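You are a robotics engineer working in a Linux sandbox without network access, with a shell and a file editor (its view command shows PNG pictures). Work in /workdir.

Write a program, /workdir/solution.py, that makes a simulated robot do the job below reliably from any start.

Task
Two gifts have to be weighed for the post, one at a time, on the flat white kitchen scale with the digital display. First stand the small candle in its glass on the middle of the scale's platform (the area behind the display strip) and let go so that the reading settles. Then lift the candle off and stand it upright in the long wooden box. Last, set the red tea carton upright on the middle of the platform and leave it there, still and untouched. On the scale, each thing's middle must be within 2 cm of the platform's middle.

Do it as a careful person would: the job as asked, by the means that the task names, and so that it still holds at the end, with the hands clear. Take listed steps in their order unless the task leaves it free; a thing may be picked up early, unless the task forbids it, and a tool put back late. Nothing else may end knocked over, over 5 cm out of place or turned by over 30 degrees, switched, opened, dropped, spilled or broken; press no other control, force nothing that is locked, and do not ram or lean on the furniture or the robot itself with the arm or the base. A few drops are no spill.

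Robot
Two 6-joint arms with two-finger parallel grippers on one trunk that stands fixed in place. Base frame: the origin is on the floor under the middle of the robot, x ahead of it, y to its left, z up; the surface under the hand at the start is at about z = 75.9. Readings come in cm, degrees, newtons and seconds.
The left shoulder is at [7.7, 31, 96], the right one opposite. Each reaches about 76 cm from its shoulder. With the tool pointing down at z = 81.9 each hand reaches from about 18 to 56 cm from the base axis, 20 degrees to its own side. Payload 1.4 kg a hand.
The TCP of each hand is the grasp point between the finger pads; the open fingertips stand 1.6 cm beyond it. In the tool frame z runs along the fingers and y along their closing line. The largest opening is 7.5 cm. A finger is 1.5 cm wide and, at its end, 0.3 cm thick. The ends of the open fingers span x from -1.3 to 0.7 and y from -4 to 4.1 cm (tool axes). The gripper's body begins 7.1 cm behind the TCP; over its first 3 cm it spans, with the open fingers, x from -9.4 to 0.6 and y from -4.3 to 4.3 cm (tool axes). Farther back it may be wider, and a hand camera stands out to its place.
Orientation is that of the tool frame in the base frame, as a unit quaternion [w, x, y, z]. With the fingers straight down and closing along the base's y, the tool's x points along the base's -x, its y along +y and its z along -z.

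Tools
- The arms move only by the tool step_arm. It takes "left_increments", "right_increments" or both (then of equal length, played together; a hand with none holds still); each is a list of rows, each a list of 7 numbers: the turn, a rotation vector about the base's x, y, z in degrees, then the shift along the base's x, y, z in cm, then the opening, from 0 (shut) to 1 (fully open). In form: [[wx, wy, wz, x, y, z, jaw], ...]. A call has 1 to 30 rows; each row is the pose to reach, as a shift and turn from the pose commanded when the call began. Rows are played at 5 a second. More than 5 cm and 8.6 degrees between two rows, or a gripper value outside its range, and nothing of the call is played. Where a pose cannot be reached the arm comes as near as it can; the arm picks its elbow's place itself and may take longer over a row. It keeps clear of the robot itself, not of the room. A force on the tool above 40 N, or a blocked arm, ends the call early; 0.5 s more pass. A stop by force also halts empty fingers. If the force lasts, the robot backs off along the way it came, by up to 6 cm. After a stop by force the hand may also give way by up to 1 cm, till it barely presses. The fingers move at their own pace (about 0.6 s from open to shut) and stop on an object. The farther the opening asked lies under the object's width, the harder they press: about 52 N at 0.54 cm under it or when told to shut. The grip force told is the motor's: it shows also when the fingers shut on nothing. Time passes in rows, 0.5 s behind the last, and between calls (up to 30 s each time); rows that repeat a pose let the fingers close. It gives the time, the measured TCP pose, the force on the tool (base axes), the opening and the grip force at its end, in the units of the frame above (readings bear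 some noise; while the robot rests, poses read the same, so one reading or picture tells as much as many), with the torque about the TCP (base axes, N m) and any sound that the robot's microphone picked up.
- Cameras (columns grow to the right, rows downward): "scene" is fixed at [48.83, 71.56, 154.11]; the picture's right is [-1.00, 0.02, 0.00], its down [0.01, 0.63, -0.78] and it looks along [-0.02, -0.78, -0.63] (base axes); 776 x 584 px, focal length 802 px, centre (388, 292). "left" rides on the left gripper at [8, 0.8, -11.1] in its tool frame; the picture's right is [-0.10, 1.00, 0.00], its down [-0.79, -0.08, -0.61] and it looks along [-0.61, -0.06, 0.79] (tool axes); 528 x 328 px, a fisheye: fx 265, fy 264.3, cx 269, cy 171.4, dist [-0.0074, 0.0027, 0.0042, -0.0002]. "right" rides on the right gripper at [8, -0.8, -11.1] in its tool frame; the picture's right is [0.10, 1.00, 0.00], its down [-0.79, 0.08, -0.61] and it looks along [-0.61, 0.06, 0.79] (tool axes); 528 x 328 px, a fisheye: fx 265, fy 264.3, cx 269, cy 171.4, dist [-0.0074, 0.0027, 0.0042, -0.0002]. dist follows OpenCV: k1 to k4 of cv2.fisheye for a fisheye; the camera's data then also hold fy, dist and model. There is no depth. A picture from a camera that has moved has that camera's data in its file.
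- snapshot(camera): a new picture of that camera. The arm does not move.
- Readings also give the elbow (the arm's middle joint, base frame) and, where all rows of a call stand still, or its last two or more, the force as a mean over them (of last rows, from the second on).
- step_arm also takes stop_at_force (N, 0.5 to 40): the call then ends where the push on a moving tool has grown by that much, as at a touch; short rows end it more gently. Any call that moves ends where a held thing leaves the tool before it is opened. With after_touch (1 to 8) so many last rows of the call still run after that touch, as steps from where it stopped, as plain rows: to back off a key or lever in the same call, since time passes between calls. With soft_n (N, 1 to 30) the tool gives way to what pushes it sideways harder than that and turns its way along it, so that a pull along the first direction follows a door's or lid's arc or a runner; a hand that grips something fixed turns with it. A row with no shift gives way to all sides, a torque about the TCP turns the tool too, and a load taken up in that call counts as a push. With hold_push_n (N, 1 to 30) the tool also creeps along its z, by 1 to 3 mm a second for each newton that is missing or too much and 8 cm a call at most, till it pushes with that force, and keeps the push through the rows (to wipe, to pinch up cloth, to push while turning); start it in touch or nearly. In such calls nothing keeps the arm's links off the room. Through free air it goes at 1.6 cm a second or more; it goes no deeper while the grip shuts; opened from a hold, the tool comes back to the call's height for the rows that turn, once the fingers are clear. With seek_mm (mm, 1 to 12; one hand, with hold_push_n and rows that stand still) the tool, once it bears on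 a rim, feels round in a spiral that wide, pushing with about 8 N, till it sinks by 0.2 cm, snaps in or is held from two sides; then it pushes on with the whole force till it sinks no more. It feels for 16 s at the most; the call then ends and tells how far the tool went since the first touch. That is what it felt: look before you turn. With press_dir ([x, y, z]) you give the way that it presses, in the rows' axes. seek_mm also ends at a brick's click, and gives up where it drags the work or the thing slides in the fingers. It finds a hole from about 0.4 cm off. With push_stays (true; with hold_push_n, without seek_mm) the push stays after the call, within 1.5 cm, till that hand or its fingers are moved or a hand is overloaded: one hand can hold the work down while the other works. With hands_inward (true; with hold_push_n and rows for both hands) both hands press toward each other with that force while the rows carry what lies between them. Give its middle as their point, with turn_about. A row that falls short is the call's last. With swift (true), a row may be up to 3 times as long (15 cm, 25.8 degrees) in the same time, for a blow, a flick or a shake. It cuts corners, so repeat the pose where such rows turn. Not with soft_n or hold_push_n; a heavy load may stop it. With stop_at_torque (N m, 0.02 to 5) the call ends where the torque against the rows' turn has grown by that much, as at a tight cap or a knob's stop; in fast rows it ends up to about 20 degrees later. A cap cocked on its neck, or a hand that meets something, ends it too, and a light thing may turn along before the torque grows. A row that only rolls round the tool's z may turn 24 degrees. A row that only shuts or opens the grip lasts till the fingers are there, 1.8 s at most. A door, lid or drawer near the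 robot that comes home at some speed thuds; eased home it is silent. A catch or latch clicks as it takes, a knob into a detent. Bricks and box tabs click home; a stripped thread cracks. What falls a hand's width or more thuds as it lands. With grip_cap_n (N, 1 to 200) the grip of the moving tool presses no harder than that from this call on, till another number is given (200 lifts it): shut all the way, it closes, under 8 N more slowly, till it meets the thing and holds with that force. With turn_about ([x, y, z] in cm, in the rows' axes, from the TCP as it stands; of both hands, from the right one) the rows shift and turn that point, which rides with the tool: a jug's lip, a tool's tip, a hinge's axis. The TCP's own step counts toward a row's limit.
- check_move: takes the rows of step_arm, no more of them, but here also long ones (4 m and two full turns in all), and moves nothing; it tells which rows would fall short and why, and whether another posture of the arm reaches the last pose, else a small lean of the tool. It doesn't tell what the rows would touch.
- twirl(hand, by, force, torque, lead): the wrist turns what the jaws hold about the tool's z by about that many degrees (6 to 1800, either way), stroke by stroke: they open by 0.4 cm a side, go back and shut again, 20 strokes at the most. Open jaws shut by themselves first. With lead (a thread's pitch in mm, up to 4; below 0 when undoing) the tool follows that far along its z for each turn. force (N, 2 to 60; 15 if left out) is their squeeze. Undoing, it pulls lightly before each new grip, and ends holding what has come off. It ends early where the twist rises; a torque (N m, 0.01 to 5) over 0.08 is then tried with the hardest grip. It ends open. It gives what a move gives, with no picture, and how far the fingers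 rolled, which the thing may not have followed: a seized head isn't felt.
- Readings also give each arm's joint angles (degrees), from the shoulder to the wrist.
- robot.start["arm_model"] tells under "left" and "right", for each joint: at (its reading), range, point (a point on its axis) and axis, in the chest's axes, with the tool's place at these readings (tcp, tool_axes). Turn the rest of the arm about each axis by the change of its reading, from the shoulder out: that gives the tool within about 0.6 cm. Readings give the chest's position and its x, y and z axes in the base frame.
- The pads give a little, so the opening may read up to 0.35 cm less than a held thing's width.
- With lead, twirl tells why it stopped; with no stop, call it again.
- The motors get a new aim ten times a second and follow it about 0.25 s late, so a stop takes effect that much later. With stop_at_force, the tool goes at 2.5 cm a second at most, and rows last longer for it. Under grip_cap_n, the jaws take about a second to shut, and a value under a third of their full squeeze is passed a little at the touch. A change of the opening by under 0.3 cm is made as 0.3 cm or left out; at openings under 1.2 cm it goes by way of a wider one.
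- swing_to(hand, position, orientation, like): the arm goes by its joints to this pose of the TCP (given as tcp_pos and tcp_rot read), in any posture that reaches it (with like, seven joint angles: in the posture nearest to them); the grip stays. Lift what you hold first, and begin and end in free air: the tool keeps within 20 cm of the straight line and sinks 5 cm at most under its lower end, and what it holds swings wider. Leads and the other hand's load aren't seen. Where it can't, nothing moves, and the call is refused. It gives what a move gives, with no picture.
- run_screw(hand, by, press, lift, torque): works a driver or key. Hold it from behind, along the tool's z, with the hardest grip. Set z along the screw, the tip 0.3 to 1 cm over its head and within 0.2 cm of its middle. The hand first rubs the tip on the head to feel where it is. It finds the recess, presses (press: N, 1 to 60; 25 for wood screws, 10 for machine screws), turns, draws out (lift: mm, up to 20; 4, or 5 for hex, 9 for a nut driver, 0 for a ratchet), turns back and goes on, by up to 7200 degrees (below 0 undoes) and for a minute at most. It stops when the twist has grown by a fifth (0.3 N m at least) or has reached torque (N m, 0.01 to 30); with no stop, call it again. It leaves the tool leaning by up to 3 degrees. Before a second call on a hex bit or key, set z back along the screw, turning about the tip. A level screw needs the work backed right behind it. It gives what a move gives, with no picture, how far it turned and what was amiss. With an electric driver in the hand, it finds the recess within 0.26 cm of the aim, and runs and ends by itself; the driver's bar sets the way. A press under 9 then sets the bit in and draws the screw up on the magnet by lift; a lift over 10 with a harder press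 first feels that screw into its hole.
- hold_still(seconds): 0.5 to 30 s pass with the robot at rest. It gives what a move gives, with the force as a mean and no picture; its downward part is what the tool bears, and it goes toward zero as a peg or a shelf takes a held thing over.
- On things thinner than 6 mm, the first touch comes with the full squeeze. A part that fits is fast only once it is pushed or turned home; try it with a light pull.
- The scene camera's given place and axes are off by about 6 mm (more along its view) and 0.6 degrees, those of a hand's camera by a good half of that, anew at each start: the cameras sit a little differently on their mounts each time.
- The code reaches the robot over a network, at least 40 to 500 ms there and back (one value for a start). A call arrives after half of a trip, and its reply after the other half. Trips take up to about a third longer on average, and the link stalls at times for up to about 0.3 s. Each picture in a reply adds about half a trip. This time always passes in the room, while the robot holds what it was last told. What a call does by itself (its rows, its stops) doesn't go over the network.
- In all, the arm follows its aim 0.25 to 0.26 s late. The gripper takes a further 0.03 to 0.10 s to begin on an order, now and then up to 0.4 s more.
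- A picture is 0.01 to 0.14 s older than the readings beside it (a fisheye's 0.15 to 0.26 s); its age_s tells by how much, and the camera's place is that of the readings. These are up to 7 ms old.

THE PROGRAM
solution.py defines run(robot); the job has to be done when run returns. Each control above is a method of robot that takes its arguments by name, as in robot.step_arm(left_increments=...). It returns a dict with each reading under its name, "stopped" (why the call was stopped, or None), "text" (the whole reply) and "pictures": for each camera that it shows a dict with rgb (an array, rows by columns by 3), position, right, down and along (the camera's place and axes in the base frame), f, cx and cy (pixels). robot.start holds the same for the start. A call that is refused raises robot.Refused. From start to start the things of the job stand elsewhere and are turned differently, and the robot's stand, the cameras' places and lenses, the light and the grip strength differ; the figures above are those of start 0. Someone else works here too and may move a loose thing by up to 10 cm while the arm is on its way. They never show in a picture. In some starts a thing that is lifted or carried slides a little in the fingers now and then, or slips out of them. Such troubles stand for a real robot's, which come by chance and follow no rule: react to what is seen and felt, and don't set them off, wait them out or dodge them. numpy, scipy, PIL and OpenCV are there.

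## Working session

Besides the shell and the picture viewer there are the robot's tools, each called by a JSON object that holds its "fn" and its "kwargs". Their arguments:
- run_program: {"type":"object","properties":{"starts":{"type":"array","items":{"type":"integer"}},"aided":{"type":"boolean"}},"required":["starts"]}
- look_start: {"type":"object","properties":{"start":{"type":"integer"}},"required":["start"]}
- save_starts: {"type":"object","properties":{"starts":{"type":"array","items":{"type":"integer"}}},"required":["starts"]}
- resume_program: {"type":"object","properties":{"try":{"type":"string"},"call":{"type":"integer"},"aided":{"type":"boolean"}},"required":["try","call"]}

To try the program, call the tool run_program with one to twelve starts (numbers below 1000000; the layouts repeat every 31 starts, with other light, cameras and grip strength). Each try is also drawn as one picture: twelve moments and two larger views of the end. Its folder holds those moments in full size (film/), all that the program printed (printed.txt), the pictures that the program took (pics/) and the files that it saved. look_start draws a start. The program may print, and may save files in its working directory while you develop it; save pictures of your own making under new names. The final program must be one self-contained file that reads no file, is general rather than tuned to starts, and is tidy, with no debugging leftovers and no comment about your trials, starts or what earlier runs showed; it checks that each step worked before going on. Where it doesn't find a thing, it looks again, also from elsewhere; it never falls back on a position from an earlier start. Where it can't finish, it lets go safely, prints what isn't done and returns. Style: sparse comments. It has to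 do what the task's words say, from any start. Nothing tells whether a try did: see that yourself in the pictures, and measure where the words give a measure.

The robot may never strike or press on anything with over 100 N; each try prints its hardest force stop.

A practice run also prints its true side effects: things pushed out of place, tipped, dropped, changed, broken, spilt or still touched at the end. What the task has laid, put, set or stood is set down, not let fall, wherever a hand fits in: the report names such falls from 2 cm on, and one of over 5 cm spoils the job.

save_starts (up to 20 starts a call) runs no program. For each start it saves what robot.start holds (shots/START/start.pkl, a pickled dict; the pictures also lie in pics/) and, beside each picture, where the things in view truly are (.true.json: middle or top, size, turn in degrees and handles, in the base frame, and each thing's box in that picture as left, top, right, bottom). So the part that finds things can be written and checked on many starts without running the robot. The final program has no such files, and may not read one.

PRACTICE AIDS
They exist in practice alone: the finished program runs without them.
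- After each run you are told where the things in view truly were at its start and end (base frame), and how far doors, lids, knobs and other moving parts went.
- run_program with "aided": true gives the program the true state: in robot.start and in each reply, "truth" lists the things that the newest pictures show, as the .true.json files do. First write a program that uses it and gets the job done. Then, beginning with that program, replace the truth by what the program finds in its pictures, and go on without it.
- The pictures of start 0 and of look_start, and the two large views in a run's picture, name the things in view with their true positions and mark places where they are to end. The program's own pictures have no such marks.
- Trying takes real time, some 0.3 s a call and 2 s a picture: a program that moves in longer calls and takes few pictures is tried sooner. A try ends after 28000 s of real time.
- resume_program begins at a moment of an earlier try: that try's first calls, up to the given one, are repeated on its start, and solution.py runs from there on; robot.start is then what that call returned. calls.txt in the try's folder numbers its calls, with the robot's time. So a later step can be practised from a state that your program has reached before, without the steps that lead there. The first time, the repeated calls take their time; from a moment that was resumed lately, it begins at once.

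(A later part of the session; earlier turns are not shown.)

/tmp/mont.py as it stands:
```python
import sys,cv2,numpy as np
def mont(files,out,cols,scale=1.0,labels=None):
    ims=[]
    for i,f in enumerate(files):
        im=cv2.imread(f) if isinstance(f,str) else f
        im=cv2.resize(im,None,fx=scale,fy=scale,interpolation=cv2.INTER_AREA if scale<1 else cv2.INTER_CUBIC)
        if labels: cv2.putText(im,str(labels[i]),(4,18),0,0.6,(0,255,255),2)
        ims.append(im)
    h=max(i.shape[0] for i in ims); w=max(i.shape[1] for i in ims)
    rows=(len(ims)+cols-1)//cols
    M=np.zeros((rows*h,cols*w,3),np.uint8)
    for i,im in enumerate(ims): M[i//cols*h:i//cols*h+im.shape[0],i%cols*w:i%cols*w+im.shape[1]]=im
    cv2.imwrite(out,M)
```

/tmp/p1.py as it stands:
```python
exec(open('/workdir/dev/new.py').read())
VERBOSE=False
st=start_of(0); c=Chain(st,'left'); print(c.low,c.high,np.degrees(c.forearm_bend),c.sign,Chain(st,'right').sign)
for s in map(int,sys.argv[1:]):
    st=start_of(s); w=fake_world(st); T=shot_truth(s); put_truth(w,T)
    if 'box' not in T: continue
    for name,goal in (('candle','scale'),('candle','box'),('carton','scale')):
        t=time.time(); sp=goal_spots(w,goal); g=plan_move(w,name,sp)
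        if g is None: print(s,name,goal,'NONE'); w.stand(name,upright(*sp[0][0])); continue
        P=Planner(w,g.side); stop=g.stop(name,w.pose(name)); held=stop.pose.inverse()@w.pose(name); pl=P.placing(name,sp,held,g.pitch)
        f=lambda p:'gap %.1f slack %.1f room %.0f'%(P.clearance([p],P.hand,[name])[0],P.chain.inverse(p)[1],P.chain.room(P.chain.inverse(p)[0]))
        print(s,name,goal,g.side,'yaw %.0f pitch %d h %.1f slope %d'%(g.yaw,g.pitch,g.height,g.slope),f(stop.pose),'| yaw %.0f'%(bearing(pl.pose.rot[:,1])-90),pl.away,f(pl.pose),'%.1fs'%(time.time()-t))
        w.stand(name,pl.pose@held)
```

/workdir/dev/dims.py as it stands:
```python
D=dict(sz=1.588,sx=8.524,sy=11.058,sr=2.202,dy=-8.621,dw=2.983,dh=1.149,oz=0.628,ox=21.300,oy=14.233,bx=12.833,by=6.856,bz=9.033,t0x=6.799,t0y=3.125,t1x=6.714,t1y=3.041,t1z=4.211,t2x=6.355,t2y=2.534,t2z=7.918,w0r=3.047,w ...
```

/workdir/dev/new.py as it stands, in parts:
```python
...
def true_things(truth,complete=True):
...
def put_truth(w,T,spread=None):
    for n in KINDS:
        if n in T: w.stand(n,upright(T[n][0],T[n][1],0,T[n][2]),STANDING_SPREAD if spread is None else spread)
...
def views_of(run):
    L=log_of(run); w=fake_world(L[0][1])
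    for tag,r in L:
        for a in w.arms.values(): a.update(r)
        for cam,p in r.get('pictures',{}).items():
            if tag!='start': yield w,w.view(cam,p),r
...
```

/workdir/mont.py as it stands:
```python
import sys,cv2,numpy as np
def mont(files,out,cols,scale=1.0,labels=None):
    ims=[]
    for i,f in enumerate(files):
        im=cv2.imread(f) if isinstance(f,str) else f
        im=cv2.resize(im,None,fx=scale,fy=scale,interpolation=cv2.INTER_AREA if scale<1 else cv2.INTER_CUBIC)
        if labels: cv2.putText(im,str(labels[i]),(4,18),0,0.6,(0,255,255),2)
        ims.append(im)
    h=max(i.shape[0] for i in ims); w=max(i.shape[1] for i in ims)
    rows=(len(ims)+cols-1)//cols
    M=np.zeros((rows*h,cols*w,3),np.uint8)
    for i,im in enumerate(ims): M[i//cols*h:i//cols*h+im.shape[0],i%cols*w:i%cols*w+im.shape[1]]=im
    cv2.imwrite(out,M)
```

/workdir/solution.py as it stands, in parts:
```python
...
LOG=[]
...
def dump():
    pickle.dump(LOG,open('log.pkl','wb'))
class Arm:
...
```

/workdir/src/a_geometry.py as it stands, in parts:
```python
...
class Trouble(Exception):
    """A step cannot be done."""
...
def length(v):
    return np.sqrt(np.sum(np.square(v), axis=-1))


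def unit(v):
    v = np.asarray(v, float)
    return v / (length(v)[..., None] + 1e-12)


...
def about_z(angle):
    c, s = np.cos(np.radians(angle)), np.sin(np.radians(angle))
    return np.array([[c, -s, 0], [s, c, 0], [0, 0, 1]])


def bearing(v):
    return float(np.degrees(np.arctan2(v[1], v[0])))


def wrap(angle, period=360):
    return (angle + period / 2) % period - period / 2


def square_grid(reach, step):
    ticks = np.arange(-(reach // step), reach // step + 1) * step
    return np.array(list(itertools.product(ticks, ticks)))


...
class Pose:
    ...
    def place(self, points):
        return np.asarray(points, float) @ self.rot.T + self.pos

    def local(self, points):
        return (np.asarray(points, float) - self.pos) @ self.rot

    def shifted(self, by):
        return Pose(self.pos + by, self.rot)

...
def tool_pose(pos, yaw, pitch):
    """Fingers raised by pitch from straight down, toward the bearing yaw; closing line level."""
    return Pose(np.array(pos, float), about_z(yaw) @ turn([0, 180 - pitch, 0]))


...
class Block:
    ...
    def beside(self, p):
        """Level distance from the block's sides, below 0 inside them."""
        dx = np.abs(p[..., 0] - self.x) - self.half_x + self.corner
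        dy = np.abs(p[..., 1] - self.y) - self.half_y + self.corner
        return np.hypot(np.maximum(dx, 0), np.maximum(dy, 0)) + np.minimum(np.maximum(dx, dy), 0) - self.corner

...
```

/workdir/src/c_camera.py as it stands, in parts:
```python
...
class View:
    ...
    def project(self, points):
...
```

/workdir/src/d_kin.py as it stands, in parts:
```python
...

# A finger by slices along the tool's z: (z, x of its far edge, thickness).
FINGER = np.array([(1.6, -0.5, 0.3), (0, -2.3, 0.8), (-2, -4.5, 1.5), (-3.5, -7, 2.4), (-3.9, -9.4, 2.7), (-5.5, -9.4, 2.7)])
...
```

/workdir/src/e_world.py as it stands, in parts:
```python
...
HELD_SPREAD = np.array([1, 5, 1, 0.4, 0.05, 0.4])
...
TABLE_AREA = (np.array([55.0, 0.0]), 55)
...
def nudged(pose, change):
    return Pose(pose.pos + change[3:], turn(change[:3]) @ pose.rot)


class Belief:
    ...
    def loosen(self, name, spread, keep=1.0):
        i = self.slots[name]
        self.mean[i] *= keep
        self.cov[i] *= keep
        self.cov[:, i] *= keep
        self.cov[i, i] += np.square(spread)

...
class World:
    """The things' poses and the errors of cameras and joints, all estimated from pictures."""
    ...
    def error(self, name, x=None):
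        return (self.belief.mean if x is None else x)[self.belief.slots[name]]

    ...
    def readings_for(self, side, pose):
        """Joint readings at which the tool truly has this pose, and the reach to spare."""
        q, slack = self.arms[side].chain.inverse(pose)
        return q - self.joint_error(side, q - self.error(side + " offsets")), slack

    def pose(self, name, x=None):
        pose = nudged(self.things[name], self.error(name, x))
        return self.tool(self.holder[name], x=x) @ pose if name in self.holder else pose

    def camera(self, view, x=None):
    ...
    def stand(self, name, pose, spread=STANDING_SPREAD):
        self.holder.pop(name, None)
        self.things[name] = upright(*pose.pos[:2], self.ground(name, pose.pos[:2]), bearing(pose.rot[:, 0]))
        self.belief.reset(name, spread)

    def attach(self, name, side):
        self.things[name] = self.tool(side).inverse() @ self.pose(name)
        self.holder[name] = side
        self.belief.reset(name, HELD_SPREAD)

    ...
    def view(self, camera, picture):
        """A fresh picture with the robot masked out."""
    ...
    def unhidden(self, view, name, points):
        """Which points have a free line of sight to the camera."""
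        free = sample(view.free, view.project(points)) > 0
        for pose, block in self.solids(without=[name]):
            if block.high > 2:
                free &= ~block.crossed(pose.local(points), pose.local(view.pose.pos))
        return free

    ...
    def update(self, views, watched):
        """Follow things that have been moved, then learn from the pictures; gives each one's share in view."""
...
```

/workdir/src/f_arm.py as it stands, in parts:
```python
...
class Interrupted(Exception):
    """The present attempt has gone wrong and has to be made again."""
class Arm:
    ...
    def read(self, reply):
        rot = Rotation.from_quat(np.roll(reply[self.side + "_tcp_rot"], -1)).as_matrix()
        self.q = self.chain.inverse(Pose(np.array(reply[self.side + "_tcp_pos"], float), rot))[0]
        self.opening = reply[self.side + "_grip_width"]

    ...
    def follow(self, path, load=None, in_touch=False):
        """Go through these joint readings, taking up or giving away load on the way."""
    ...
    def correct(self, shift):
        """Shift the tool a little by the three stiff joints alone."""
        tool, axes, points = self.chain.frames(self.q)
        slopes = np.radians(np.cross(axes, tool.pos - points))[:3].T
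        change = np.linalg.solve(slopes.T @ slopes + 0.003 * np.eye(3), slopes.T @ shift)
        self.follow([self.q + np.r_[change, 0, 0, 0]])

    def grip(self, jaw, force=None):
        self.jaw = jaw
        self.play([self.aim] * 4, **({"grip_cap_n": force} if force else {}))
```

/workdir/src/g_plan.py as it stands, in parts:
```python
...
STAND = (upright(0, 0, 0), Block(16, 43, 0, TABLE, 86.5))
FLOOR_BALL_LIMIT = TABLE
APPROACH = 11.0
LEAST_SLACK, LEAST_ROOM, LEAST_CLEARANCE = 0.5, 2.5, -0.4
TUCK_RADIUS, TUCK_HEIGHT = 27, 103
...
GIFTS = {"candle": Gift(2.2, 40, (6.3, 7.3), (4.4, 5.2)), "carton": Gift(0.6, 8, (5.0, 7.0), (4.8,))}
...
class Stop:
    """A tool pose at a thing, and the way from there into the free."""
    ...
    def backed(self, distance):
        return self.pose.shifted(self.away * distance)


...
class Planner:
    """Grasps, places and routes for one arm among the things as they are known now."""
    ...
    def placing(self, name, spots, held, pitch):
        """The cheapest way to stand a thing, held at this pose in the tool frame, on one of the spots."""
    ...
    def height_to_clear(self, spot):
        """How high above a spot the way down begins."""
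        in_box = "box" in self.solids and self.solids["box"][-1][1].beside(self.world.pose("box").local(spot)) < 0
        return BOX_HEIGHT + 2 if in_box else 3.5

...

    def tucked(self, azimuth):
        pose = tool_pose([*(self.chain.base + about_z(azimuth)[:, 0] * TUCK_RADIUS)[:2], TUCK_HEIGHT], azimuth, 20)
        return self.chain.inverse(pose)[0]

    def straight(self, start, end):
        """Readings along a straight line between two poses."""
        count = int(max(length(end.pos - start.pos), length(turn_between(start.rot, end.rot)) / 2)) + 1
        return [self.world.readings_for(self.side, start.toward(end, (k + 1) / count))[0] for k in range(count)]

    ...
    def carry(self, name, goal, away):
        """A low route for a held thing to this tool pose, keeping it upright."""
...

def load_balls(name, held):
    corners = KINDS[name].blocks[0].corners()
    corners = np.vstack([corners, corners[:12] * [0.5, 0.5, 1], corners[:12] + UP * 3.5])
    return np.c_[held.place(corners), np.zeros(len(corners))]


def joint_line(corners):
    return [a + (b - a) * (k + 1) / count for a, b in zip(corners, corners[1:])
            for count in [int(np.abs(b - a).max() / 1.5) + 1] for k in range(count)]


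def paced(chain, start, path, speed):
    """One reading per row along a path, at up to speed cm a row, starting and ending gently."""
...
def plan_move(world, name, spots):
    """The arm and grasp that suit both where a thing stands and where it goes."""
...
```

```bash
cd /workdir && python3 - <<'E'
p='/workdir/src/g_plan.py'; s=open(p).read()
a=s.index('def load_balls'); b=s.index('def joint_line')
s=s[:a]+'''def load_balls(name, held):
    """Points all over a held thing, in the tool frame."""
    block = KINDS[name].blocks[0]
    points = np.array([(x * block.half_x, y * block.half_y, z) for x, y in square_grid(1, 0.5)
                       for z in (0, block.high / 2, block.high)])
    points[:, :2] -= unit(points[:, :2]) * np.maximum(block.beside(points), 0)[:, None]
    return np.c_[held.place(points), np.zeros(len(points))]


'''+s[b:]
open(p,'w').write(s)
E
python3 /tmp/p1.py 0 1 3 4 5 26 28 2 13 17
```

```text
[-148.  -88.    2.  -88.    2. -118.] [173. 118. 175.  88. 178. 118.] 13.755263703102912 -1.0 1.0
0 candle scale left yaw 12 pitch 70 h 5.2 slope 65 gap 0.2 slack 1.2 room 37 | yaw -52 [-0.58  0.74  0.34] gap 1.2 slack 13.5 room 51 0.6s
0 candle box right yaw 26 pitch 20 h 5.2 slope 70 gap 3.5 slack 2.8 room 38 | yaw 3 [-0.34 -0.02  0.94] gap 1.8 slack 10.6 room 45 12.8s
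0 carton scale right yaw 45 pitch 40 h 4.8 slope 50 gap 3.2 slack 1.7 room 41 | yaw 26 [-0.58 -0.28  0.77] gap 3.2 slack 11.3 room 77 0.2s
1 candle scale right yaw -26 pitch 60 h 5.2 slope 65 gap 1.1 slack 2.0 room 44 | yaw 2 [-0.87 -0.03  0.5 ] gap 2.5 slack 9.2 room 57 1.2s
1 candle box left yaw -29 pitch 45 h 5.2 slope 45 gap 3.6 slack 8.7 room 70 | yaw 46 [-0.29 -0.3   0.91] gap 1.3 slack 3.6 room 54 5.8s
1 carton scale left yaw 315 pitch 30 h 4.8 slope 60 gap 3.1 slack 8.0 room 65 | yaw -29 [-0.44  0.24  0.87] gap 3.1 slack 2.7 room 49 0.2s
3 candle scale left yaw 21 pitch 60 h 5.2 slope 30 gap 0.1 slack 1.9 room 43 | yaw -51 [-0.54  0.68  0.5 ] gap 3.7 slack 15.9 room 63 1.1s
3 candle box right yaw 31 pitch 20 h 5.2 slope 70 gap 3.5 slack 4.1 room 42 | yaw 4 [-0.34 -0.02  0.94] gap 1.8 slack 11.1 room 46 16.0s
3 carton scale right yaw 45 pitch 30 h 4.8 slope 60 gap 3.1 slack 1.8 room 42 | yaw 31 [-0.43 -0.26  0.87] gap 3.1 slack 8.5 room 63 0.2s
4 candle scale left yaw 0 pitch 70 h 5.2 slope 20 gap -0.4 slack 0.7 room 30 | yaw -62 [-0.44  0.83  0.34] gap 1.2 slack 10.6 room 53 0.4s
4 candle box right yaw 28 pitch 30 h 4.4 slope 60 gap 2.7 slack 2.4 room 47 | yaw 59 [-0.26 -0.43  0.87] gap 2.7 slack 12.3 room 71 3.8s
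4 carton scale right yaw 45 pitch 50 h 4.8 slope 40 gap 3.3 slack 1.3 room 37 | yaw 28 [-0.68 -0.35  0.64] gap 3.3 slack 10.3 room 71 0.2s
5 candle scale right yaw -26 pitch 60 h 5.2 slope 65 gap 1.1 slack 1.9 room 43 | yaw 2 [-0.87 -0.03  0.5 ] gap 2.5 slack 9.2 room 57 1.1s
5 candle box left yaw -28 pitch 50 h 5.2 slope 40 gap 3.7 slack 10.5 room 72 | yaw -3 [-0.  0.  1.] gap -0.1 slack 5.4 room 60 4.9s
5 carton scale left yaw 315 pitch 30 h 4.8 slope 60 gap 3.1 slack 8.0 room 65 | yaw -28 [-0.44  0.24  0.87] gap 3.1 slack 2.6 room 49 0.2s
26 candle scale left yaw 17 pitch 65 h 5.2 slope 40 gap 0.2 slack 2.0 room 44 | yaw -16 [-0.41  0.12  0.91] gap 2.4 slack 16.3 room 54 0.9s
26 candle box left yaw -31 pitch 25 h 4.4 slope 65 gap 2.7 slack 2.3 room 43 | yaw -36 [-0.34  0.25  0.91] gap 2.1 slack 28.5 room 34 6.2s
26 carton scale right yaw 45 pitch 40 h 4.8 slope 50 gap 3.2 slack 1.3 room 38 | yaw 32 [-0.54 -0.34  0.77] gap 3.2 slack 7.9 room 70 0.2s
28 candle scale left yaw 21 pitch 60 h 5.2 slope 30 gap 0.1 slack 2.0 room 44 | yaw -36 [-0.34  0.25  0.91] gap 3.7 slack 16.5 room 60 1.0s
28 candle box left yaw -36 pitch 45 h 5.2 slope 45 gap 3.6 slack 11.3 room 76 | yaw -110 [0.15 0.4  0.91] gap 1.4 slack 29.8 room 31 15.4s
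28 carton scale right yaw 45 pitch 30 h 4.8 slope 60 gap 3.1 slack 1.8 room 42 | yaw 31 [-0.43 -0.26  0.87] gap 3.1 slack 8.5 room 63 0.2s
2 candle scale left yaw 12 pitch 70 h 5.2 slope 65 gap 0.2 slack 1.2 room 37 | yaw -67 [-0.3   0.71  0.64] gap 1.2 slack 11.5 room 52 0.7s
2 candle box left yaw -7 pitch 40 h 5.2 slope 50 gap 2.6 slack 2.8 room 49 | yaw -48 [-0.28  0.31  0.91] gap 2.2 slack 27.1 room 38 9.8s
2 carton scale right yaw 45 pitch 40 h 4.8 slope 50 gap 3.2 slack 1.7 room 41 | yaw 26 [-0.58 -0.28  0.77] gap 3.2 slack 11.3 room 77 0.3s
13 candle scale left yaw 12 pitch 70 h 5.2 slope 65 gap 0.2 slack 1.2 room 37 | yaw -67 [-0.3   0.71  0.64] gap 1.2 slack 11.5 room 52 0.7s
13 candle box right yaw 26 pitch 30 h 4.4 slope 60 gap 2.7 slack 7.2 room 61 | yaw 39 [-0.39 -0.31  0.87] gap 2.5 slack 16.8 room 66 5.3s
13 carton scale right yaw 45 pitch 40 h 4.8 slope 50 gap 3.2 slack 1.7 room 41 | yaw 26 [-0.58 -0.28  0.77] gap 3.2 slack 11.3 room 77 0.2s
17 candle scale right yaw -26 pitch 60 h 5.2 slope 65 gap 1.1 slack 2.0 room 43 | yaw 2 [-0.87 -0.03  0.5 ] gap 2.5 slack 9.2 room 57 1.1s
17 candle box left yaw -28 pitch 55 h 5.2 slope 35 gap 3.3 slack 12.3 room 74 | yaw -46 [-0.29  0.31  0.91] gap 0.6 slack 3.0 room 47 5.0s
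17 carton scale left yaw 315 pitch 30 h 4.8 slope 60 gap 3.1 slack 8.0 room 65 | yaw -28 [-0.44  0.24  0.87] gap 3.1 slack 2.7 room 49 0.2s
```

```bash
cd /workdir && cat > /tmp/g3.py <<'E'
exec(open('/workdir/dev/new.py').read())
ims=[]
def wire(w,v,side,S=5,R=95):
    tool=w.tool(side); c=v.project(tool.place([-2,0,-5])).astype(int)
    M=np.array([[S,0,-(c[0]-R)*S+(S-1)/2],[0,S,-(c[1]-R)*S+(S-1)/2]],float); im=cv2.warpAffine(v.rgb[...,::-1],M,(2*R*S,2*R*S),flags=cv2.INTER_CUBIC)
    im=(255*(im/255.)**.6).astype(np.uint8); o=w.arms[side].opening
    def poly(P,col): cv2.polylines(im,[(np.c_[v.project(tool.place(P)),np.ones(len(P))]@M.T).round().astype(np.int32)],False,col,1,cv2.LINE_AA)
    for sg in(-1,1):
        poly([(far,sg*o/2,z) for z,far,t in FINGER],(0,255,0)); poly([(far,sg*(o/2+t),z) for z,far,t in FINGER],(0,255,255))
        poly([(.65,sg*o/2,z) for z,far,t in FINGER],(255,255,0)); poly([(.65,sg*(o/2+t),z) for z,far,t in FINGER],(255,0,255))
    poly([(.6,4.3,-7.1),(-9.4,4.3,-7.1),(-9.4,-4.3,-7.1),(.6,-4.3,-7.1),(.6,4.3,-7.1)],(0,0,255)); poly([(-2,0,-11.4),(8.6,.8*SIDES[side],-11.9)],(0,0,255))
    return im
for run in ('004_start0','004_start1','004_start4'):
    last=None
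    for i,(w,v,r) in enumerate(views_of(run)):
        if i==0: put_truth(w,true_things(r['truth']),[.01,.01,.3,.04,.04,.02])
        w.fit(v)
        if v.name=='scene' and last: ims.append(wire(w,v,last,4,80))
        if v.name!='scene': last=v.name
mont(ims,'/tmp/v/a.png',3)
E
python3 /tmp/g3.py
```

```text
(no output)
```

View /tmp/v/a.png

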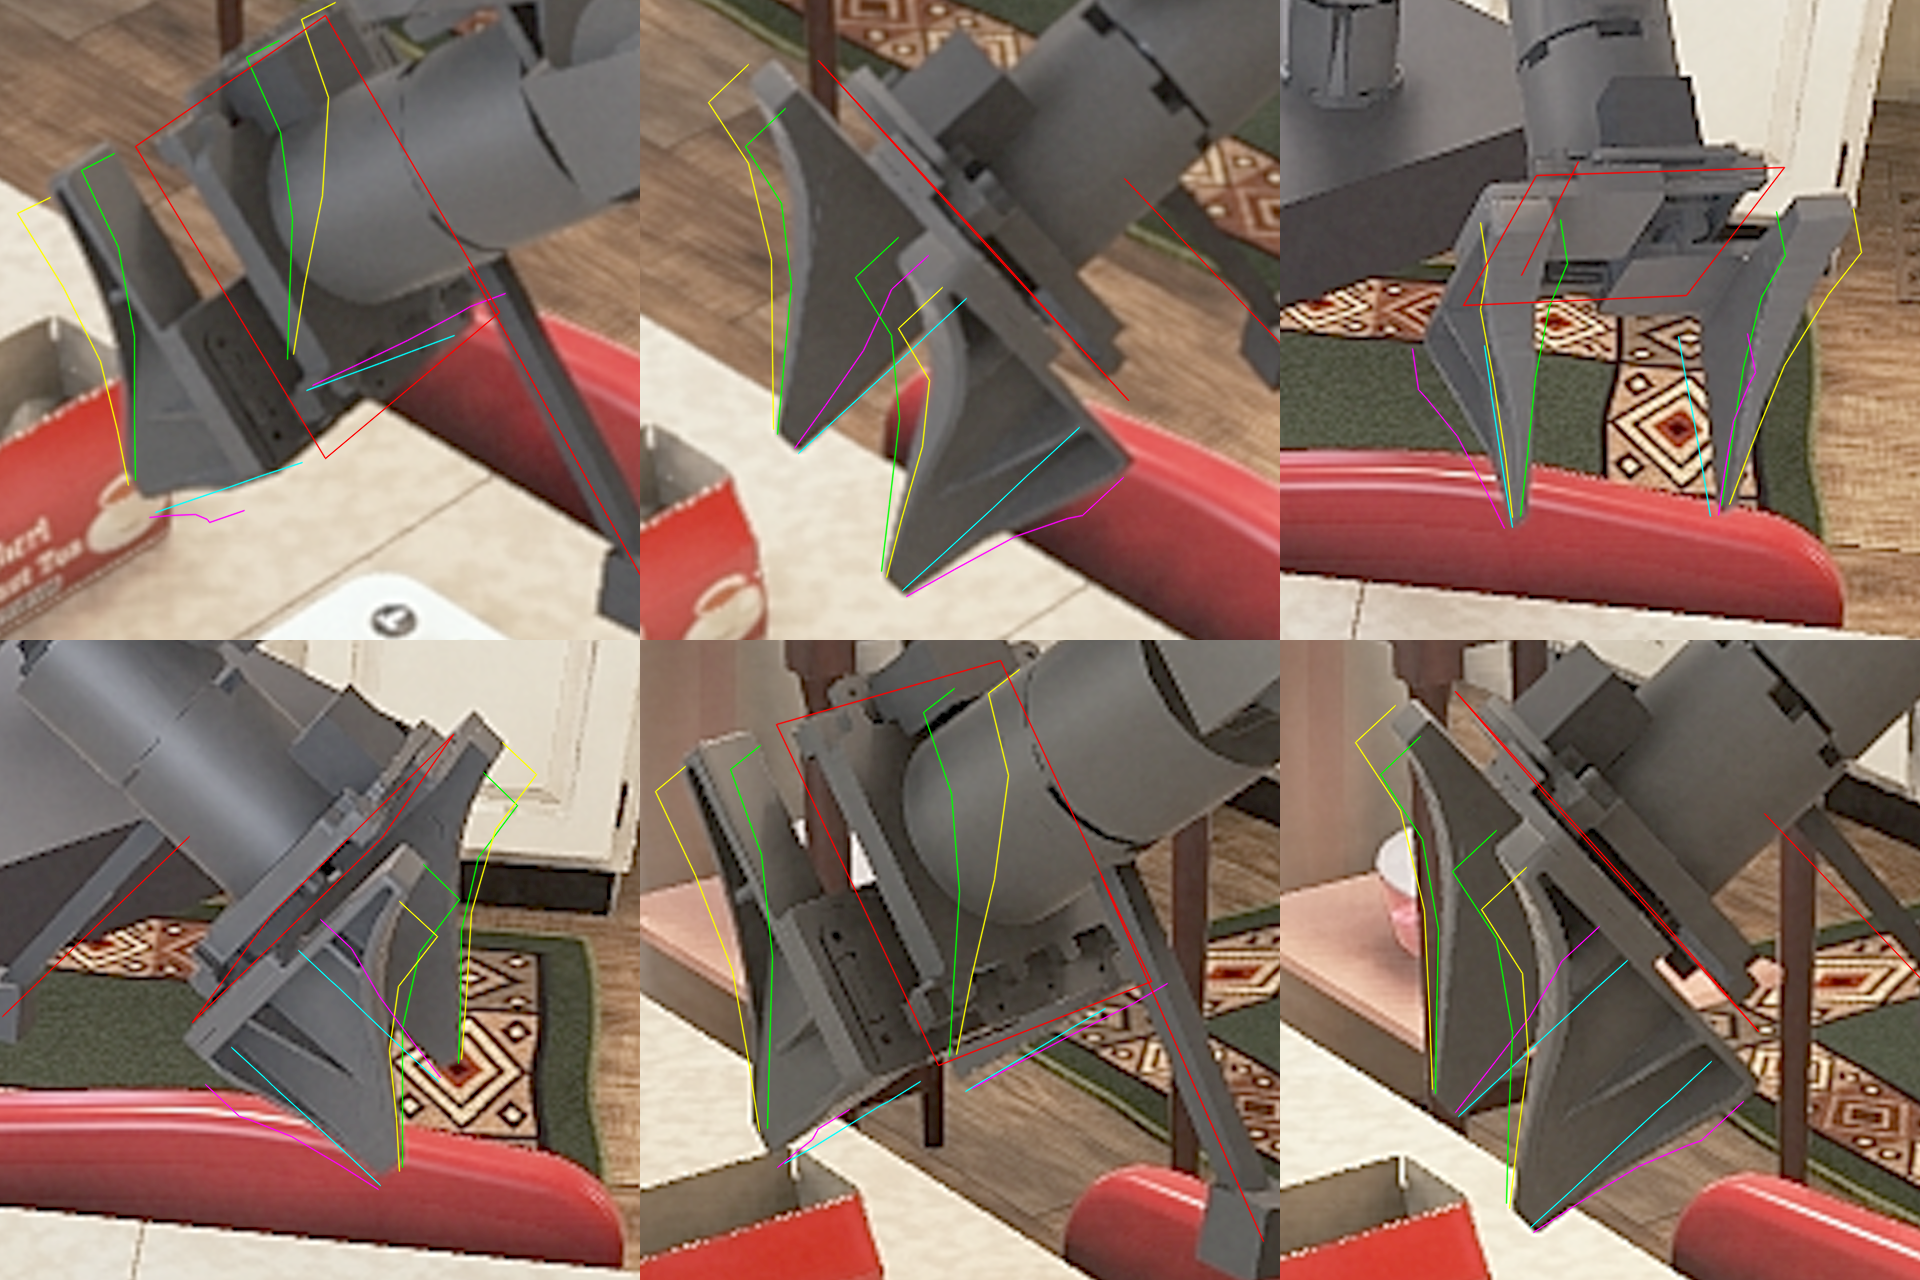

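```bash
cd /workdir && python3 - <<'E'
p='/workdir/src/d_kin.py'; s=open(p).read()
a=s.index('# A finger by slices')
s=s[:a]+'''# A finger by slices along the tool's z: (z, x of its far edge, thickness there, thickness at its back).
FINGER = np.array([(1.6, -0.7, 0.3, 0.3), (0, -1.9, 0.5, 0.5), (-2, -3.6, 0.9, 1.0), (-3.5, -5.4, 1.1, 1.6),
                   (-4.6, -7.5, 1.3, 2.0), (-5.1, -9.4, 1.5, 2.3), (-6.3, -9.4, 1.5, 2.5)])
FINGER_BACK = 0.65


def finger_slice(z, opening, sign):
    far, thin, thick = (np.interp(-z, -FINGER[:, 0], FINGER[:, k]) for k in (1, 2, 3))
    return np.array([(x, sign * (opening / 2 + y), z)
                     for x, y in ((FINGER_BACK, 0), (far, 0), (FINGER_BACK, thick), (far, thin))])


def hand_solids(opening):
    """Corners of the hand's convex parts, in the tool frame."""
    solids = [np.vstack([finger_slice(z, opening, sign) for z in pair])
              for sign in (-1, 1) for pair in zip(FINGER[:, 0], FINGER[1:, 0])]
    wide = max(4.4, opening / 2 + 2.5)
    solids += [np.array(list(itertools.product((x0, x1), (-y, y), (z0, z1)))) for x0, x1, y, z0, z1 in
               ((-9.4, 0.65, wide, -7.0, -6.2), (-9.4, 0.65, 4.4, -8.5, -7), (-7.3, -1.5, 2.9, -24, -7),
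                (-13.5, -7, 3.6, -20.5, -13), (-2, 8, 0.8, -12.5, -10.8), (7.1, 10.1, 1.8, -13.4, -10.4))]
    return solids


def hand_balls(opening):
    """The hand as balls (x, y, z, radius) in the tool frame."""
    balls = []
    for z, sign in itertools.product(np.linspace(1.6, -6.3, 11), (-1, 1)):
        corners = finger_slice(z, opening, sign)
        for back, far in (corners[:2], corners[2:]):
            balls += [(*point, 0) for point in np.linspace(back, far, 2 + int(-far[0] / 2))]
    balls += itertools.product((0.6, -4.4, -9.4), np.linspace(-4.3, 4.3, 7), (-6.2, -8), [0])
    balls += [(-4.4, 0, z, 2.9) for z in np.arange(-10, -19, -2.0)] + [(-10, 0, -16.6, 4.5)]
    balls += [(x, 0, -11.6, 1.0) for x in np.arange(-1, 8, 1.2)] + [(8.6, y, -11.9, 1.6) for y in (-0.6, 0.6)]
    return np.array(balls, float)


'''
open(p,'w').write(s)
p='/workdir/src/g_plan.py'; s=open(p).read()
s=s.replace("FLOOR_BALL_LIMIT = TABLE\n","")
s=s.replace('''    def tucked(self, azimuth):
        pose = tool_pose([*(self.chain.base + about_z(azimuth)[:, 0] * TUCK_RADIUS)[:2], TUCK_HEIGHT], azimuth, 20)
''','''    def tucked(self, azimuth, pitch=20):
        pose = tool_pose([*(self.chain.base + about_z(azimuth)[:, 0] * TUCK_RADIUS)[:2], TUCK_HEIGHT], azimuth, pitch)
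''')
open(p,'w').write(s)
E
cat > src/h_job.py <<'E'
# ---------------------------------------------------------------- the job

NEEDED = ("scale", "box", "carton", "candle")
PARK_AZIMUTH = 55
ATTEMPTS = 6
BRISK, CALM, SLOW = 3.5, 2.0, 0.8
ON_MIDDLE = 1.2
SETTLING_S = 4


class Job:
    def __init__(self, robot):
        self.robot = robot
        self.arms = {side: Arm(robot, side) for side in SIDES}
        self.world = World(self.arms)

    # ------------------------------------------------------------ moving

    def go(self, side, path, speed, **options):
        arm = self.arms[side]
        arm.follow(paced(arm.chain, arm.q, path, speed), **options)

    def travel(self, side, goal):
        if np.abs(goal - self.arms[side].q).max() > 2:
            self.go(side, Planner(self.world, side).travel(goal), BRISK)

    def park(self, side):
        self.travel(side, Planner(self.world, side).tucked(PARK_AZIMUTH * SIDES[side]))

    def reach(self, side, pose, speed=SLOW, within=None):
        """Go straight to a pose; within gives the errors allowed along the tool's axes."""
        self.go(side, Planner(self.world, side).straight(self.world.tool(side), pose), speed)
        for _ in range(4 if within else 0):
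            off = pose.pos - self.world.tool(side).pos
            if np.all(np.abs(off @ pose.rot) < within):
                break
            self.arms[side].correct(off)

    # ------------------------------------------------------------ looking

    def picture(self, camera):
        return self.world.view(camera, self.robot.snapshot(camera=camera)["pictures"][camera])

    def look(self, cameras, watched=KINDS):
        views = [self.picture(camera) for camera in cameras]
        seen = self.world.update(views, watched)
        report(self, views) #DEV
        return seen

    def survey(self):
        """Find all things and calibrate both arms, looking from further places while something is missing."""
        for side in SIDES:
            self.park(side)
        views = [self.picture("scene")]
        for aside in (0, 30, -30):
            for side, arm in self.arms.items():
                azimuth = bearing(TABLE_AREA[0] - arm.chain.base[:2]) + aside * SIDES[side]
                for pitch in (10, 38):
                    self.travel(side, Planner(self.world, side).tucked(azimuth, pitch))
                    views.append(self.picture(side))
                self.park(side)
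            self.world.survey(views)
            report(self, views) #DEV
            if len(self.world.things) == len(KINDS):
                break
        missing = [name for name in NEEDED if name not in self.world.things]
        if missing:
            raise Trouble("cannot find the " + " and the ".join(missing))

    # ------------------------------------------------------------ picking up and setting down

    def spots(self, goal):
        """Where a thing may be stood, each place with its cost."""
        pose = self.world.pose(goal)
        if goal == "scale":
            return [(pose.place(PLATFORM_MIDDLE), 0)]
        return [(pose.place([x, 0, BOX_FLOOR]), (x / 7) ** 2) for x in (0, -3, 3, -6, 6)]

    def is_at(self, name, goal):
        place = self.world.pose(goal).local(self.world.pose(name).pos)[:2]
        if goal == "scale":
            return length(place - PLATFORM_MIDDLE[:2]) < ON_MIDDLE
        return bool(np.all(np.abs(place) < np.subtract(BOX_INSIDE, CANDLE_RADIUS - 1)))

    def close_in(self, name, grasp):
        """Bring the open fingers round a thing, measuring it afresh at each step."""
        side, world = grasp.side, self.world
        planned = {other: world.pose(other) for other in world.things}
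        self.travel(side, world.readings_for(side, grasp.stop(name, planned[name]).backed(APPROACH))[0])
        for distance in (6, 3, 0, 0, None):
            world.belief.loosen(name, (0, 0, 1, 0.2, 0.2, 0))
            seen = self.look([side, "scene"], KINDS) if distance == 6 else self.look([side], [name])
            if name not in seen:
                raise Interrupted(f"the {name} is not where it was")
            if any(length(world.pose(other).pos - pose.pos) > 2 for other, pose in planned.items()):
                raise Interrupted("something has been moved")
            stop = grasp.stop(name, world.pose(name))
            off = world.tool(side).local(stop.pose.pos)
            note("off", off) #DEV
            if np.all(np.abs(off) < (0.6, 0.35, 0.6)):
                return stop
            if distance is not None:
                self.reach(side, stop.backed(distance), within=(0.4, 0.12, 0.4))
        raise Interrupted(f"the fingers do not get round the {name}")

    def check_hold(self, name, side):
        narrowest, widest = GIFTS[name].widths
        if not narrowest < self.arms[side].opening < widest:
            raise Interrupted(f"the {name} is not in the fingers")

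    def pick(self, name, grasp):
        side, arm = grasp.side, self.arms[grasp.side]
        stop = self.close_in(name, grasp)
        arm.grip(0, GIFTS[name].squeeze)
        self.check_hold(name, side)
        self.world.attach(name, side)
        here = self.world.tool(side)
        lifted = here.shifted(1.5 * UP + stop.away)
        self.go(side, Planner(self.world, side).straight(here, lifted), SLOW, load=GIFTS[name].weight)
        self.check_hold(name, side)
        self.look([side], ())
        return stop.away

    def bring(self, name, grasp, goal, away):
        """Carry the held thing over its place; gives the stop that stands it there."""
        side, world = grasp.side, self.world
        for _ in range(3):
            planner, before = Planner(world, side), world.pose(goal)
            stop = planner.placing(name, self.spots(goal), world.grip(name), grasp.pitch)
            if stop.cost == np.inf:
                raise Trouble(f"the {name} cannot be brought to the {goal}")
            spot = stop.pose.place(world.grip(name).pos)
            self.go(side, planner.carry(name, stop.pose.shifted(UP * planner.height_to_clear(spot)), away), CALM)
            self.check_hold(name, side)
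            world.belief.loosen(name, HELD_SPREAD)
            self.look([side, "scene"])
            now = world.pose(goal).place(before.local(spot))
            if length(world.pose(goal).pos - before.pos) < 1.5:
                return Stop(stop.pose.shifted(now - stop.pose.place(world.grip(name).pos)), stop.away, 0)
        raise Trouble(f"the {goal} does not stay in its place")

    def set_down(self, name, side, pose):
        """Lower the held thing till its support has the weight, then open the fingers."""
        self.reach(side, pose.shifted(0.8 * UP), within=(0.4, 0.3, 0.4))
        self.check_hold(name, side)
        for depth in (0.4, 1.0, 1.6, 2.2):
            self.go(side, Planner(self.world, side).straight(self.world.tool(side), pose.shifted(-depth * UP)),
                    SLOW, load=0, in_touch=True)
            note("down", depth, self.world.tool(side).pos - pose.pos) #DEV
            if self.world.tool(side).pos[2] - pose.pos[2] > 0.35 - depth:
                break
        self.let_go(name, side)

    def let_go(self, name, side):
        self.world.stand(name, self.world.pose(name))
        self.arms[side].load = 0
        self.arms[side].grip(1)

    def transfer(self, name, goal):
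        """Move a thing to the scale or into the box, and see that it stands there."""
        for _ in range(ATTEMPTS):
            grasp = plan_move(self.world, name, self.spots(goal))
            if grasp is None:
                raise Trouble(f"no arm can take the {name} to the {goal}")
            side = grasp.side
            self.park(next(other for other in SIDES if other != side))
            stop = self.bring(name, grasp, goal, self.pick(name, grasp))
            self.set_down(name, side, stop.pose)
            self.reach(side, self.world.tool(side).shifted(stop.away * APPROACH), 1.2)
            if name in self.look([side, "scene"]) and self.is_at(name, goal):
                return
        raise Trouble(f"the {name} does not come to stand at the {goal}")

    def do(self):
        self.survey()
        self.transfer("candle", "scale")
        self.robot.hold_still(seconds=SETTLING_S)
        self.transfer("candle", "box")
        self.transfer("carton", "scale")
        for side in SIDES:
            self.park(side)


def run(robot):
    Job(robot).do()
E
python3 - <<'E'
p='/workdir/src/e_world.py'; s=open(p).read()
s=s.replace('''    def pose(self, name, x=None):
        pose = nudged(self.things[name], self.error(name, x))
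        return self.tool(self.holder[name], x=x) @ pose if name in self.holder else pose
''','''    def grip(self, name, x=None):
        """A thing's pose in the frame of what carries it."""
        return nudged(self.things[name], self.error(name, x))

    def pose(self, name, x=None):
        return self.tool(self.holder[name], x=x) @ self.grip(name, x) if name in self.holder else self.grip(name, x)
''')
open(p,'w').write(s)
E
cat > dev/tail.py <<'E'

# ================= development only
import pickle, time, traceback, os
np.set_printoptions(precision=2, suppress=True, linewidth=200)
cv2.setNumThreads(1)
_f = open('dev.txt', 'w'); LOG = []; TRUTH = {}; PICS = [0]; NOW = [0]
NAMES = {'jar candle': 'candle', 'tea box': 'carton', 'peg box': 'box'}
def note(*a): print('[%d t%.0f]' % (len(LOG) - 1, NOW[0]), *a, file=_f, flush=True)
class Spy:
    def __init__(s, robot): s.r = robot; s.start = robot.start; s.Refused = robot.Refused; LOG.append(('start', robot.start))
    def __getattr__(s, k):
        def call(**kw):
            r = getattr(s.r, k)(**kw); r['kw'] = kw; LOG.append((k, r)); NOW[0] = r.get('time_s', NOW[0])
            if k == 'snapshot':
                for t in r.get('truth', []):
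                    if t['name'] in NAMES and 'centre' in t: TRUTH[NAMES[t['name']]] = (np.array(t['centre']), t['yaw'], t['tilt'], len(LOG) - 1)
                    if t['name'] == 'kitchen scale pan': TRUTH['scale'] = (np.array(t['top']) - about_z(t['yaw']) @ [0, 1.8, .9], t['yaw'], 0, len(LOG) - 1)
            for key in r:
                if 'sound' in key or 'heard' in key: note('SOUND', r[key])
            return r
        return call
def report(job, views):
    w = job.world
    for v in views:
        note(' view', PICS[0], v.name, ' '.join(f'{n[:6]}:{m:.2f}/{s:.1f}' for n, (m, s) in v.matches.items()))
        S = 1.5 if v.name != 'scene' else 1; im = cv2.resize(v.rgb[..., ::-1].copy(), None, fx=S, fy=S, interpolation=cv2.INTER_CUBIC)
        for n in w.things:
            p = w.pose(n); rows = KINDS[n].outline(p.local(v.pose.pos)); P = p.place(rows[:, :3])
            for u in (v.project(P[w.unhidden(v, n, P)]) + .5) * S - .5: cv2.circle(im, tuple(np.clip(np.round(u * 8), -999, 99999).astype(int).tolist()), 8, (255, 0, 0), -1, cv2.LINE_AA, 3)
        cv2.imwrite('v%02d.jpg' % PICS[0], im); PICS[0] += 1
    for n in NEEDED:
        if n in w.things:
            p = w.pose(n); c = p.place([0, 0, {'candle': 3.3, 'carton': 3.9, 'box': 4.5, 'scale': .9}[n]])
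            if n in TRUTH and TRUTH[n][3] >= len(LOG) - 3:
                t = TRUTH[n]; note('   ', n, 'true', t[0], 'tilt', t[2], 'err', c - t[0], 'yaw %.1f' % (wrap(bearing(p.rot[:, 0]) - t[1], KINDS[n].period) if KINDS[n].period else 0), w.error(n) if n in w.holder else '')
            elif not TRUTH: note('   ', n, c, 'yaw %.1f' % bearing(p.rot[:, 0]), w.error(n) if n in w.holder else '')
_run = run
def run(robot):
    t = time.process_time()
    try: _run(Spy(robot))
    except Exception: note(traceback.format_exc()); print(traceback.format_exc()[-400:])
    finally: pickle.dump(LOG, open('log.pkl', 'wb')); print('calls', len(LOG), 'cpu %.0f' % (time.process_time() - t))
E
cat > dev/build.sh <<'E'
#!/bin/bash
cd /workdir; (cat src/a_*.py dev/dims.py src/[b-z]_*.py dev/tail.py "$@") > solution.py; python3 -c "import ast;ast.parse(open('solution.py').read())"
E
chmod +x dev/build.sh; dev/build.sh; python3 /tmp/p1.py 0 1 3 4 5 17| grep candle
```

```text
0 candle scale left yaw 4 pitch 65 h 5.2 slope 40 gap 0.9 slack 1.2 room 37 | yaw -52 [-0.56  0.72  0.42] gap 2.6 slack 12.3 room 61 0.4s
0 candle box right yaw 26 pitch 20 h 5.2 slope 70 gap 3.5 slack 2.8 room 38 | yaw 18 [-0.33 -0.1   0.94] gap 2.0 slack 11.5 room 51 7.7s
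1 candle scale right yaw -4 pitch 50 h 4.4 slope 65 gap 1.6 slack 2.0 room 44 | yaw 2 [-0.77 -0.03  0.64] gap 2.9 slack 6.3 room 62 0.8s
1 candle box left yaw -29 pitch 45 h 5.2 slope 45 gap 3.6 slack 8.7 room 70 | yaw 46 [-0.29 -0.3   0.91] gap 1.1 slack 3.6 room 54 3.8s
3 candle scale left yaw 21 pitch 60 h 5.2 slope 30 gap 1.2 slack 1.9 room 43 | yaw -51 [-0.54  0.68  0.5 ] gap 3.8 slack 15.9 room 63 0.7s
3 candle box right yaw 31 pitch 20 h 5.2 slope 70 gap 3.5 slack 4.1 room 42 | yaw 19 [-0.32 -0.11  0.94] gap 2.0 slack 12.0 room 52 9.6s
4 candle scale left yaw -7 pitch 70 h 5.2 slope 20 gap 0.3 slack 1.1 room 36 | yaw -62 [-0.44  0.83  0.34] gap 1.4 slack 10.6 room 53 0.3s
4 candle box right yaw 28 pitch 30 h 4.4 slope 60 gap 2.7 slack 2.4 room 47 | yaw 59 [-0.26 -0.43  0.87] gap 2.7 slack 12.3 room 71 2.5s
5 candle scale right yaw -4 pitch 50 h 4.4 slope 65 gap 1.6 slack 2.0 room 44 | yaw 2 [-0.77 -0.03  0.64] gap 2.9 slack 6.3 room 62 0.8s
5 candle box left yaw -28 pitch 50 h 5.2 slope 40 gap 3.7 slack 10.5 room 72 | yaw -3 [-0.  0.  1.] gap -0.0 slack 5.4 room 60 3.4s
17 candle scale right yaw -4 pitch 50 h 4.4 slope 65 gap 1.6 slack 2.0 room 44 | yaw 2 [-0.77 -0.03  0.64] gap 2.9 slack 6.3 room 62 0.9s
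17 candle box left yaw -28 pitch 55 h 5.2 slope 35 gap 3.5 slack 12.3 room 74 | yaw -46 [-0.29  0.31  0.91] gap 0.6 slack 3.0 room 47 3.7s
```

{"fn": "run_program", "kwargs": {"starts": [0,1], "aided": true}}

```text
start 0: the program ran to its end; ended at 63 s after 16 calls; force stops 0; side effects: none; picture: runs/006_start0/film.png
truly, at the start (base frame, cm): jar candle middle [73.3, 7.6, 80.1], turned -135.0 degrees; kitchen scale pan top [54.3, -6.5, 77.8], turned -45.0 degrees; peg box top [26.2, 8.8, 76.7], turned 95.0 degrees; tea box middle [66.5, -22.6, 79.9], turned -135.0 degrees; kitchen scale tare button middle [50.8, -17.7, 77.9], slid to -0.0 (shut 0.0, open 0.2); peg box middle [26.2, 8.8, 80.5], turned 95.0 degrees; kitchen scale middle [53.0, -7.8, 76.9], turned -45.0 degrees
truly, at the end (base frame, cm): jar candle middle [73.3, 7.6, 80.1], turned -135.0 degrees; kitchen scale pan top [54.3, -6.5, 77.8], turned -45.0 degrees; peg box top [26.2, 8.8, 76.7], turned 95.0 degrees; tea box middle [66.5, -22.6, 79.9], turned -135.0 degrees; wad of napkins middle [72.7, 19.2, 83.6], turned -95.0 degrees; wad of napkins middle [74.3, 18.6, 84.0], turned -95.0 degrees; napkin holder middle [73.5, 19.1, 81.8], turned -95.0 degrees; table pepper shaker middle [78.3, -3.7, 81.0], turned -135.0 degrees; oval tray middle [79.2, 10.6, 76.4], turned -85.0 degrees; kitchen scale middle [53.0, -7.8, 76.9], turned -45.0 degrees; table salt shaker middle [83.1, -0.3, 81.0], turned -135.0 degrees; table lamp switch middle [84.3, 11.1, 79.3], turned to 50.0 degrees (shut 0.0, open 50.0); battery table lamp middle [86.3, 9.2, 89.8], turned -135.0 degrees; peg box middle [26.2, 8.8, 80.5], turned 95.0 degrees
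truly, parts that move: kitchen scale tare button slides from 0 (shut) to 2 (open) mm: -0 at the start, -0 to -0 on the way, -0 at the end; table lamp switch turns from 0 (shut) to 50 (open) degrees: 50 at the start, 50 to 50 on the way, 50 at the end
^^^^^^^^^^^
  File "solution.py", line 823, in scan
    free = sample(view.free, uv) > 0
           ~~~~~~^^^^^^^^^^^^^^^
  File "solution.py", line 331, in sample
    values = cv2.remap(image, padded, None, cv2.INTER_LINEAR, borderMode=cv2.BORDER_CONSTANT)
cv2.error: OpenCV(4.12.0) /io/opencv/modules/imgproc/src/imgwarp.cpp:1703: error: (-215:Assertion failed) !_map1.empty() in function 'remap'


calls 17 cpu 38

start 1: the program ran to its end; ended at 206 s after 61 calls; force stops 0; side effects: none; picture: runs/006_start1/film.png
truly, at the start (base frame, cm): jar candle middle [71.2, -16.8, 80.1], turned 135.0 degrees; kitchen scale pan top [57.1, 2.3, 77.8], turned -135.0 degrees; peg box top [67.6, 29.0, 76.7], turned -37.0 degrees; tea box middle [41.0, -9.9, 79.9], turned 135.0 degrees; kitchen scale tare button middle [45.9, 5.7, 77.9], slid to -0.0 (shut 0.0, open 0.2); kitchen scale middle [55.9, 3.5, 76.9], turned -135.0 degrees; peg box middle [67.6, 29.0, 80.5], turned -37.0 degrees; table pepper shaker middle [60.0, -21.8, 81.0], turned 135.0 degrees; table salt shaker middle [63.3, -26.5, 81.0], turned 135.0 degrees
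truly, at the end (base frame, cm): jar candle middle [56.8, 2.6, 81.1], turned 147.0 degrees; kitchen scale pan top [57.1, 2.3, 77.8], turned -135.0 degrees; peg box top [67.6, 29.0, 76.7], turned -37.0 degrees; tea box middle [41.0, -9.9, 79.9], turned 135.0 degrees; kitchen scale middle [55.9, 3.5, 76.9], turned -135.0 degrees; kitchen scale tare button middle [45.9, 5.7, 77.9], slid to -0.0 (shut 0.0, open 0.2); table pepper shaker middle [60.0, -21.8, 81.0], turned 135.0 degrees; peg box middle [67.6, 29.0, 80.5], turned -37.0 degrees; table salt shaker middle [63.3, -26.5, 81.0], turned 135.0 degrees; wad of napkins middle [82.8, -16.1, 83.6], turned 175.0 degrees; oval tray middle [74.2, -22.6, 76.4], turned -175.0 degrees; wad of napkins middle [82.3, -17.8, 84.0], turned 175.0 degrees; napkin holder middle [82.7, -17.0, 81.8], turned 175.0 degrees; table lamp switch middle [74.7, -27.8, 79.3], turned to 50.0 degrees (shut 0.0, open 50.0); battery table lamp middle [72.8, -29.7, 89.8], turned 135.0 degrees; aisle chair middle [49.7, -0.2, 39.9], turned 45.0 degrees
truly, parts that move: kitchen scale tare button slides from 0 (shut) to 2 (open) mm: -0 at the start, -0 to -0 on the way, -0 at the end; table lamp switch turns from 0 (shut) to 50 (open) degrees: 50 at the start, 50 to 50 on the way, 50 at the end
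   ~~~~~~~~~~^^^^^^^^^^^^^^^^^^^^^^^^^^^^^^^^^^^^^^^^^^^^^^^^^
  File "solution.py", line 989, in follow
    self.play(aims + aims[-1:])
    ~~~~~~~~~^^^^^^^^^^^^^^^^^^
  File "solution.py", line 974, in play
    raise Interrupted(reply["stopped"] or "the arm fell short")
<run_path>.Interrupted: stopped in row 6 (left hand): the held thing left the tool; the commanded pose is now the measured one

calls 62 cpu 127
```

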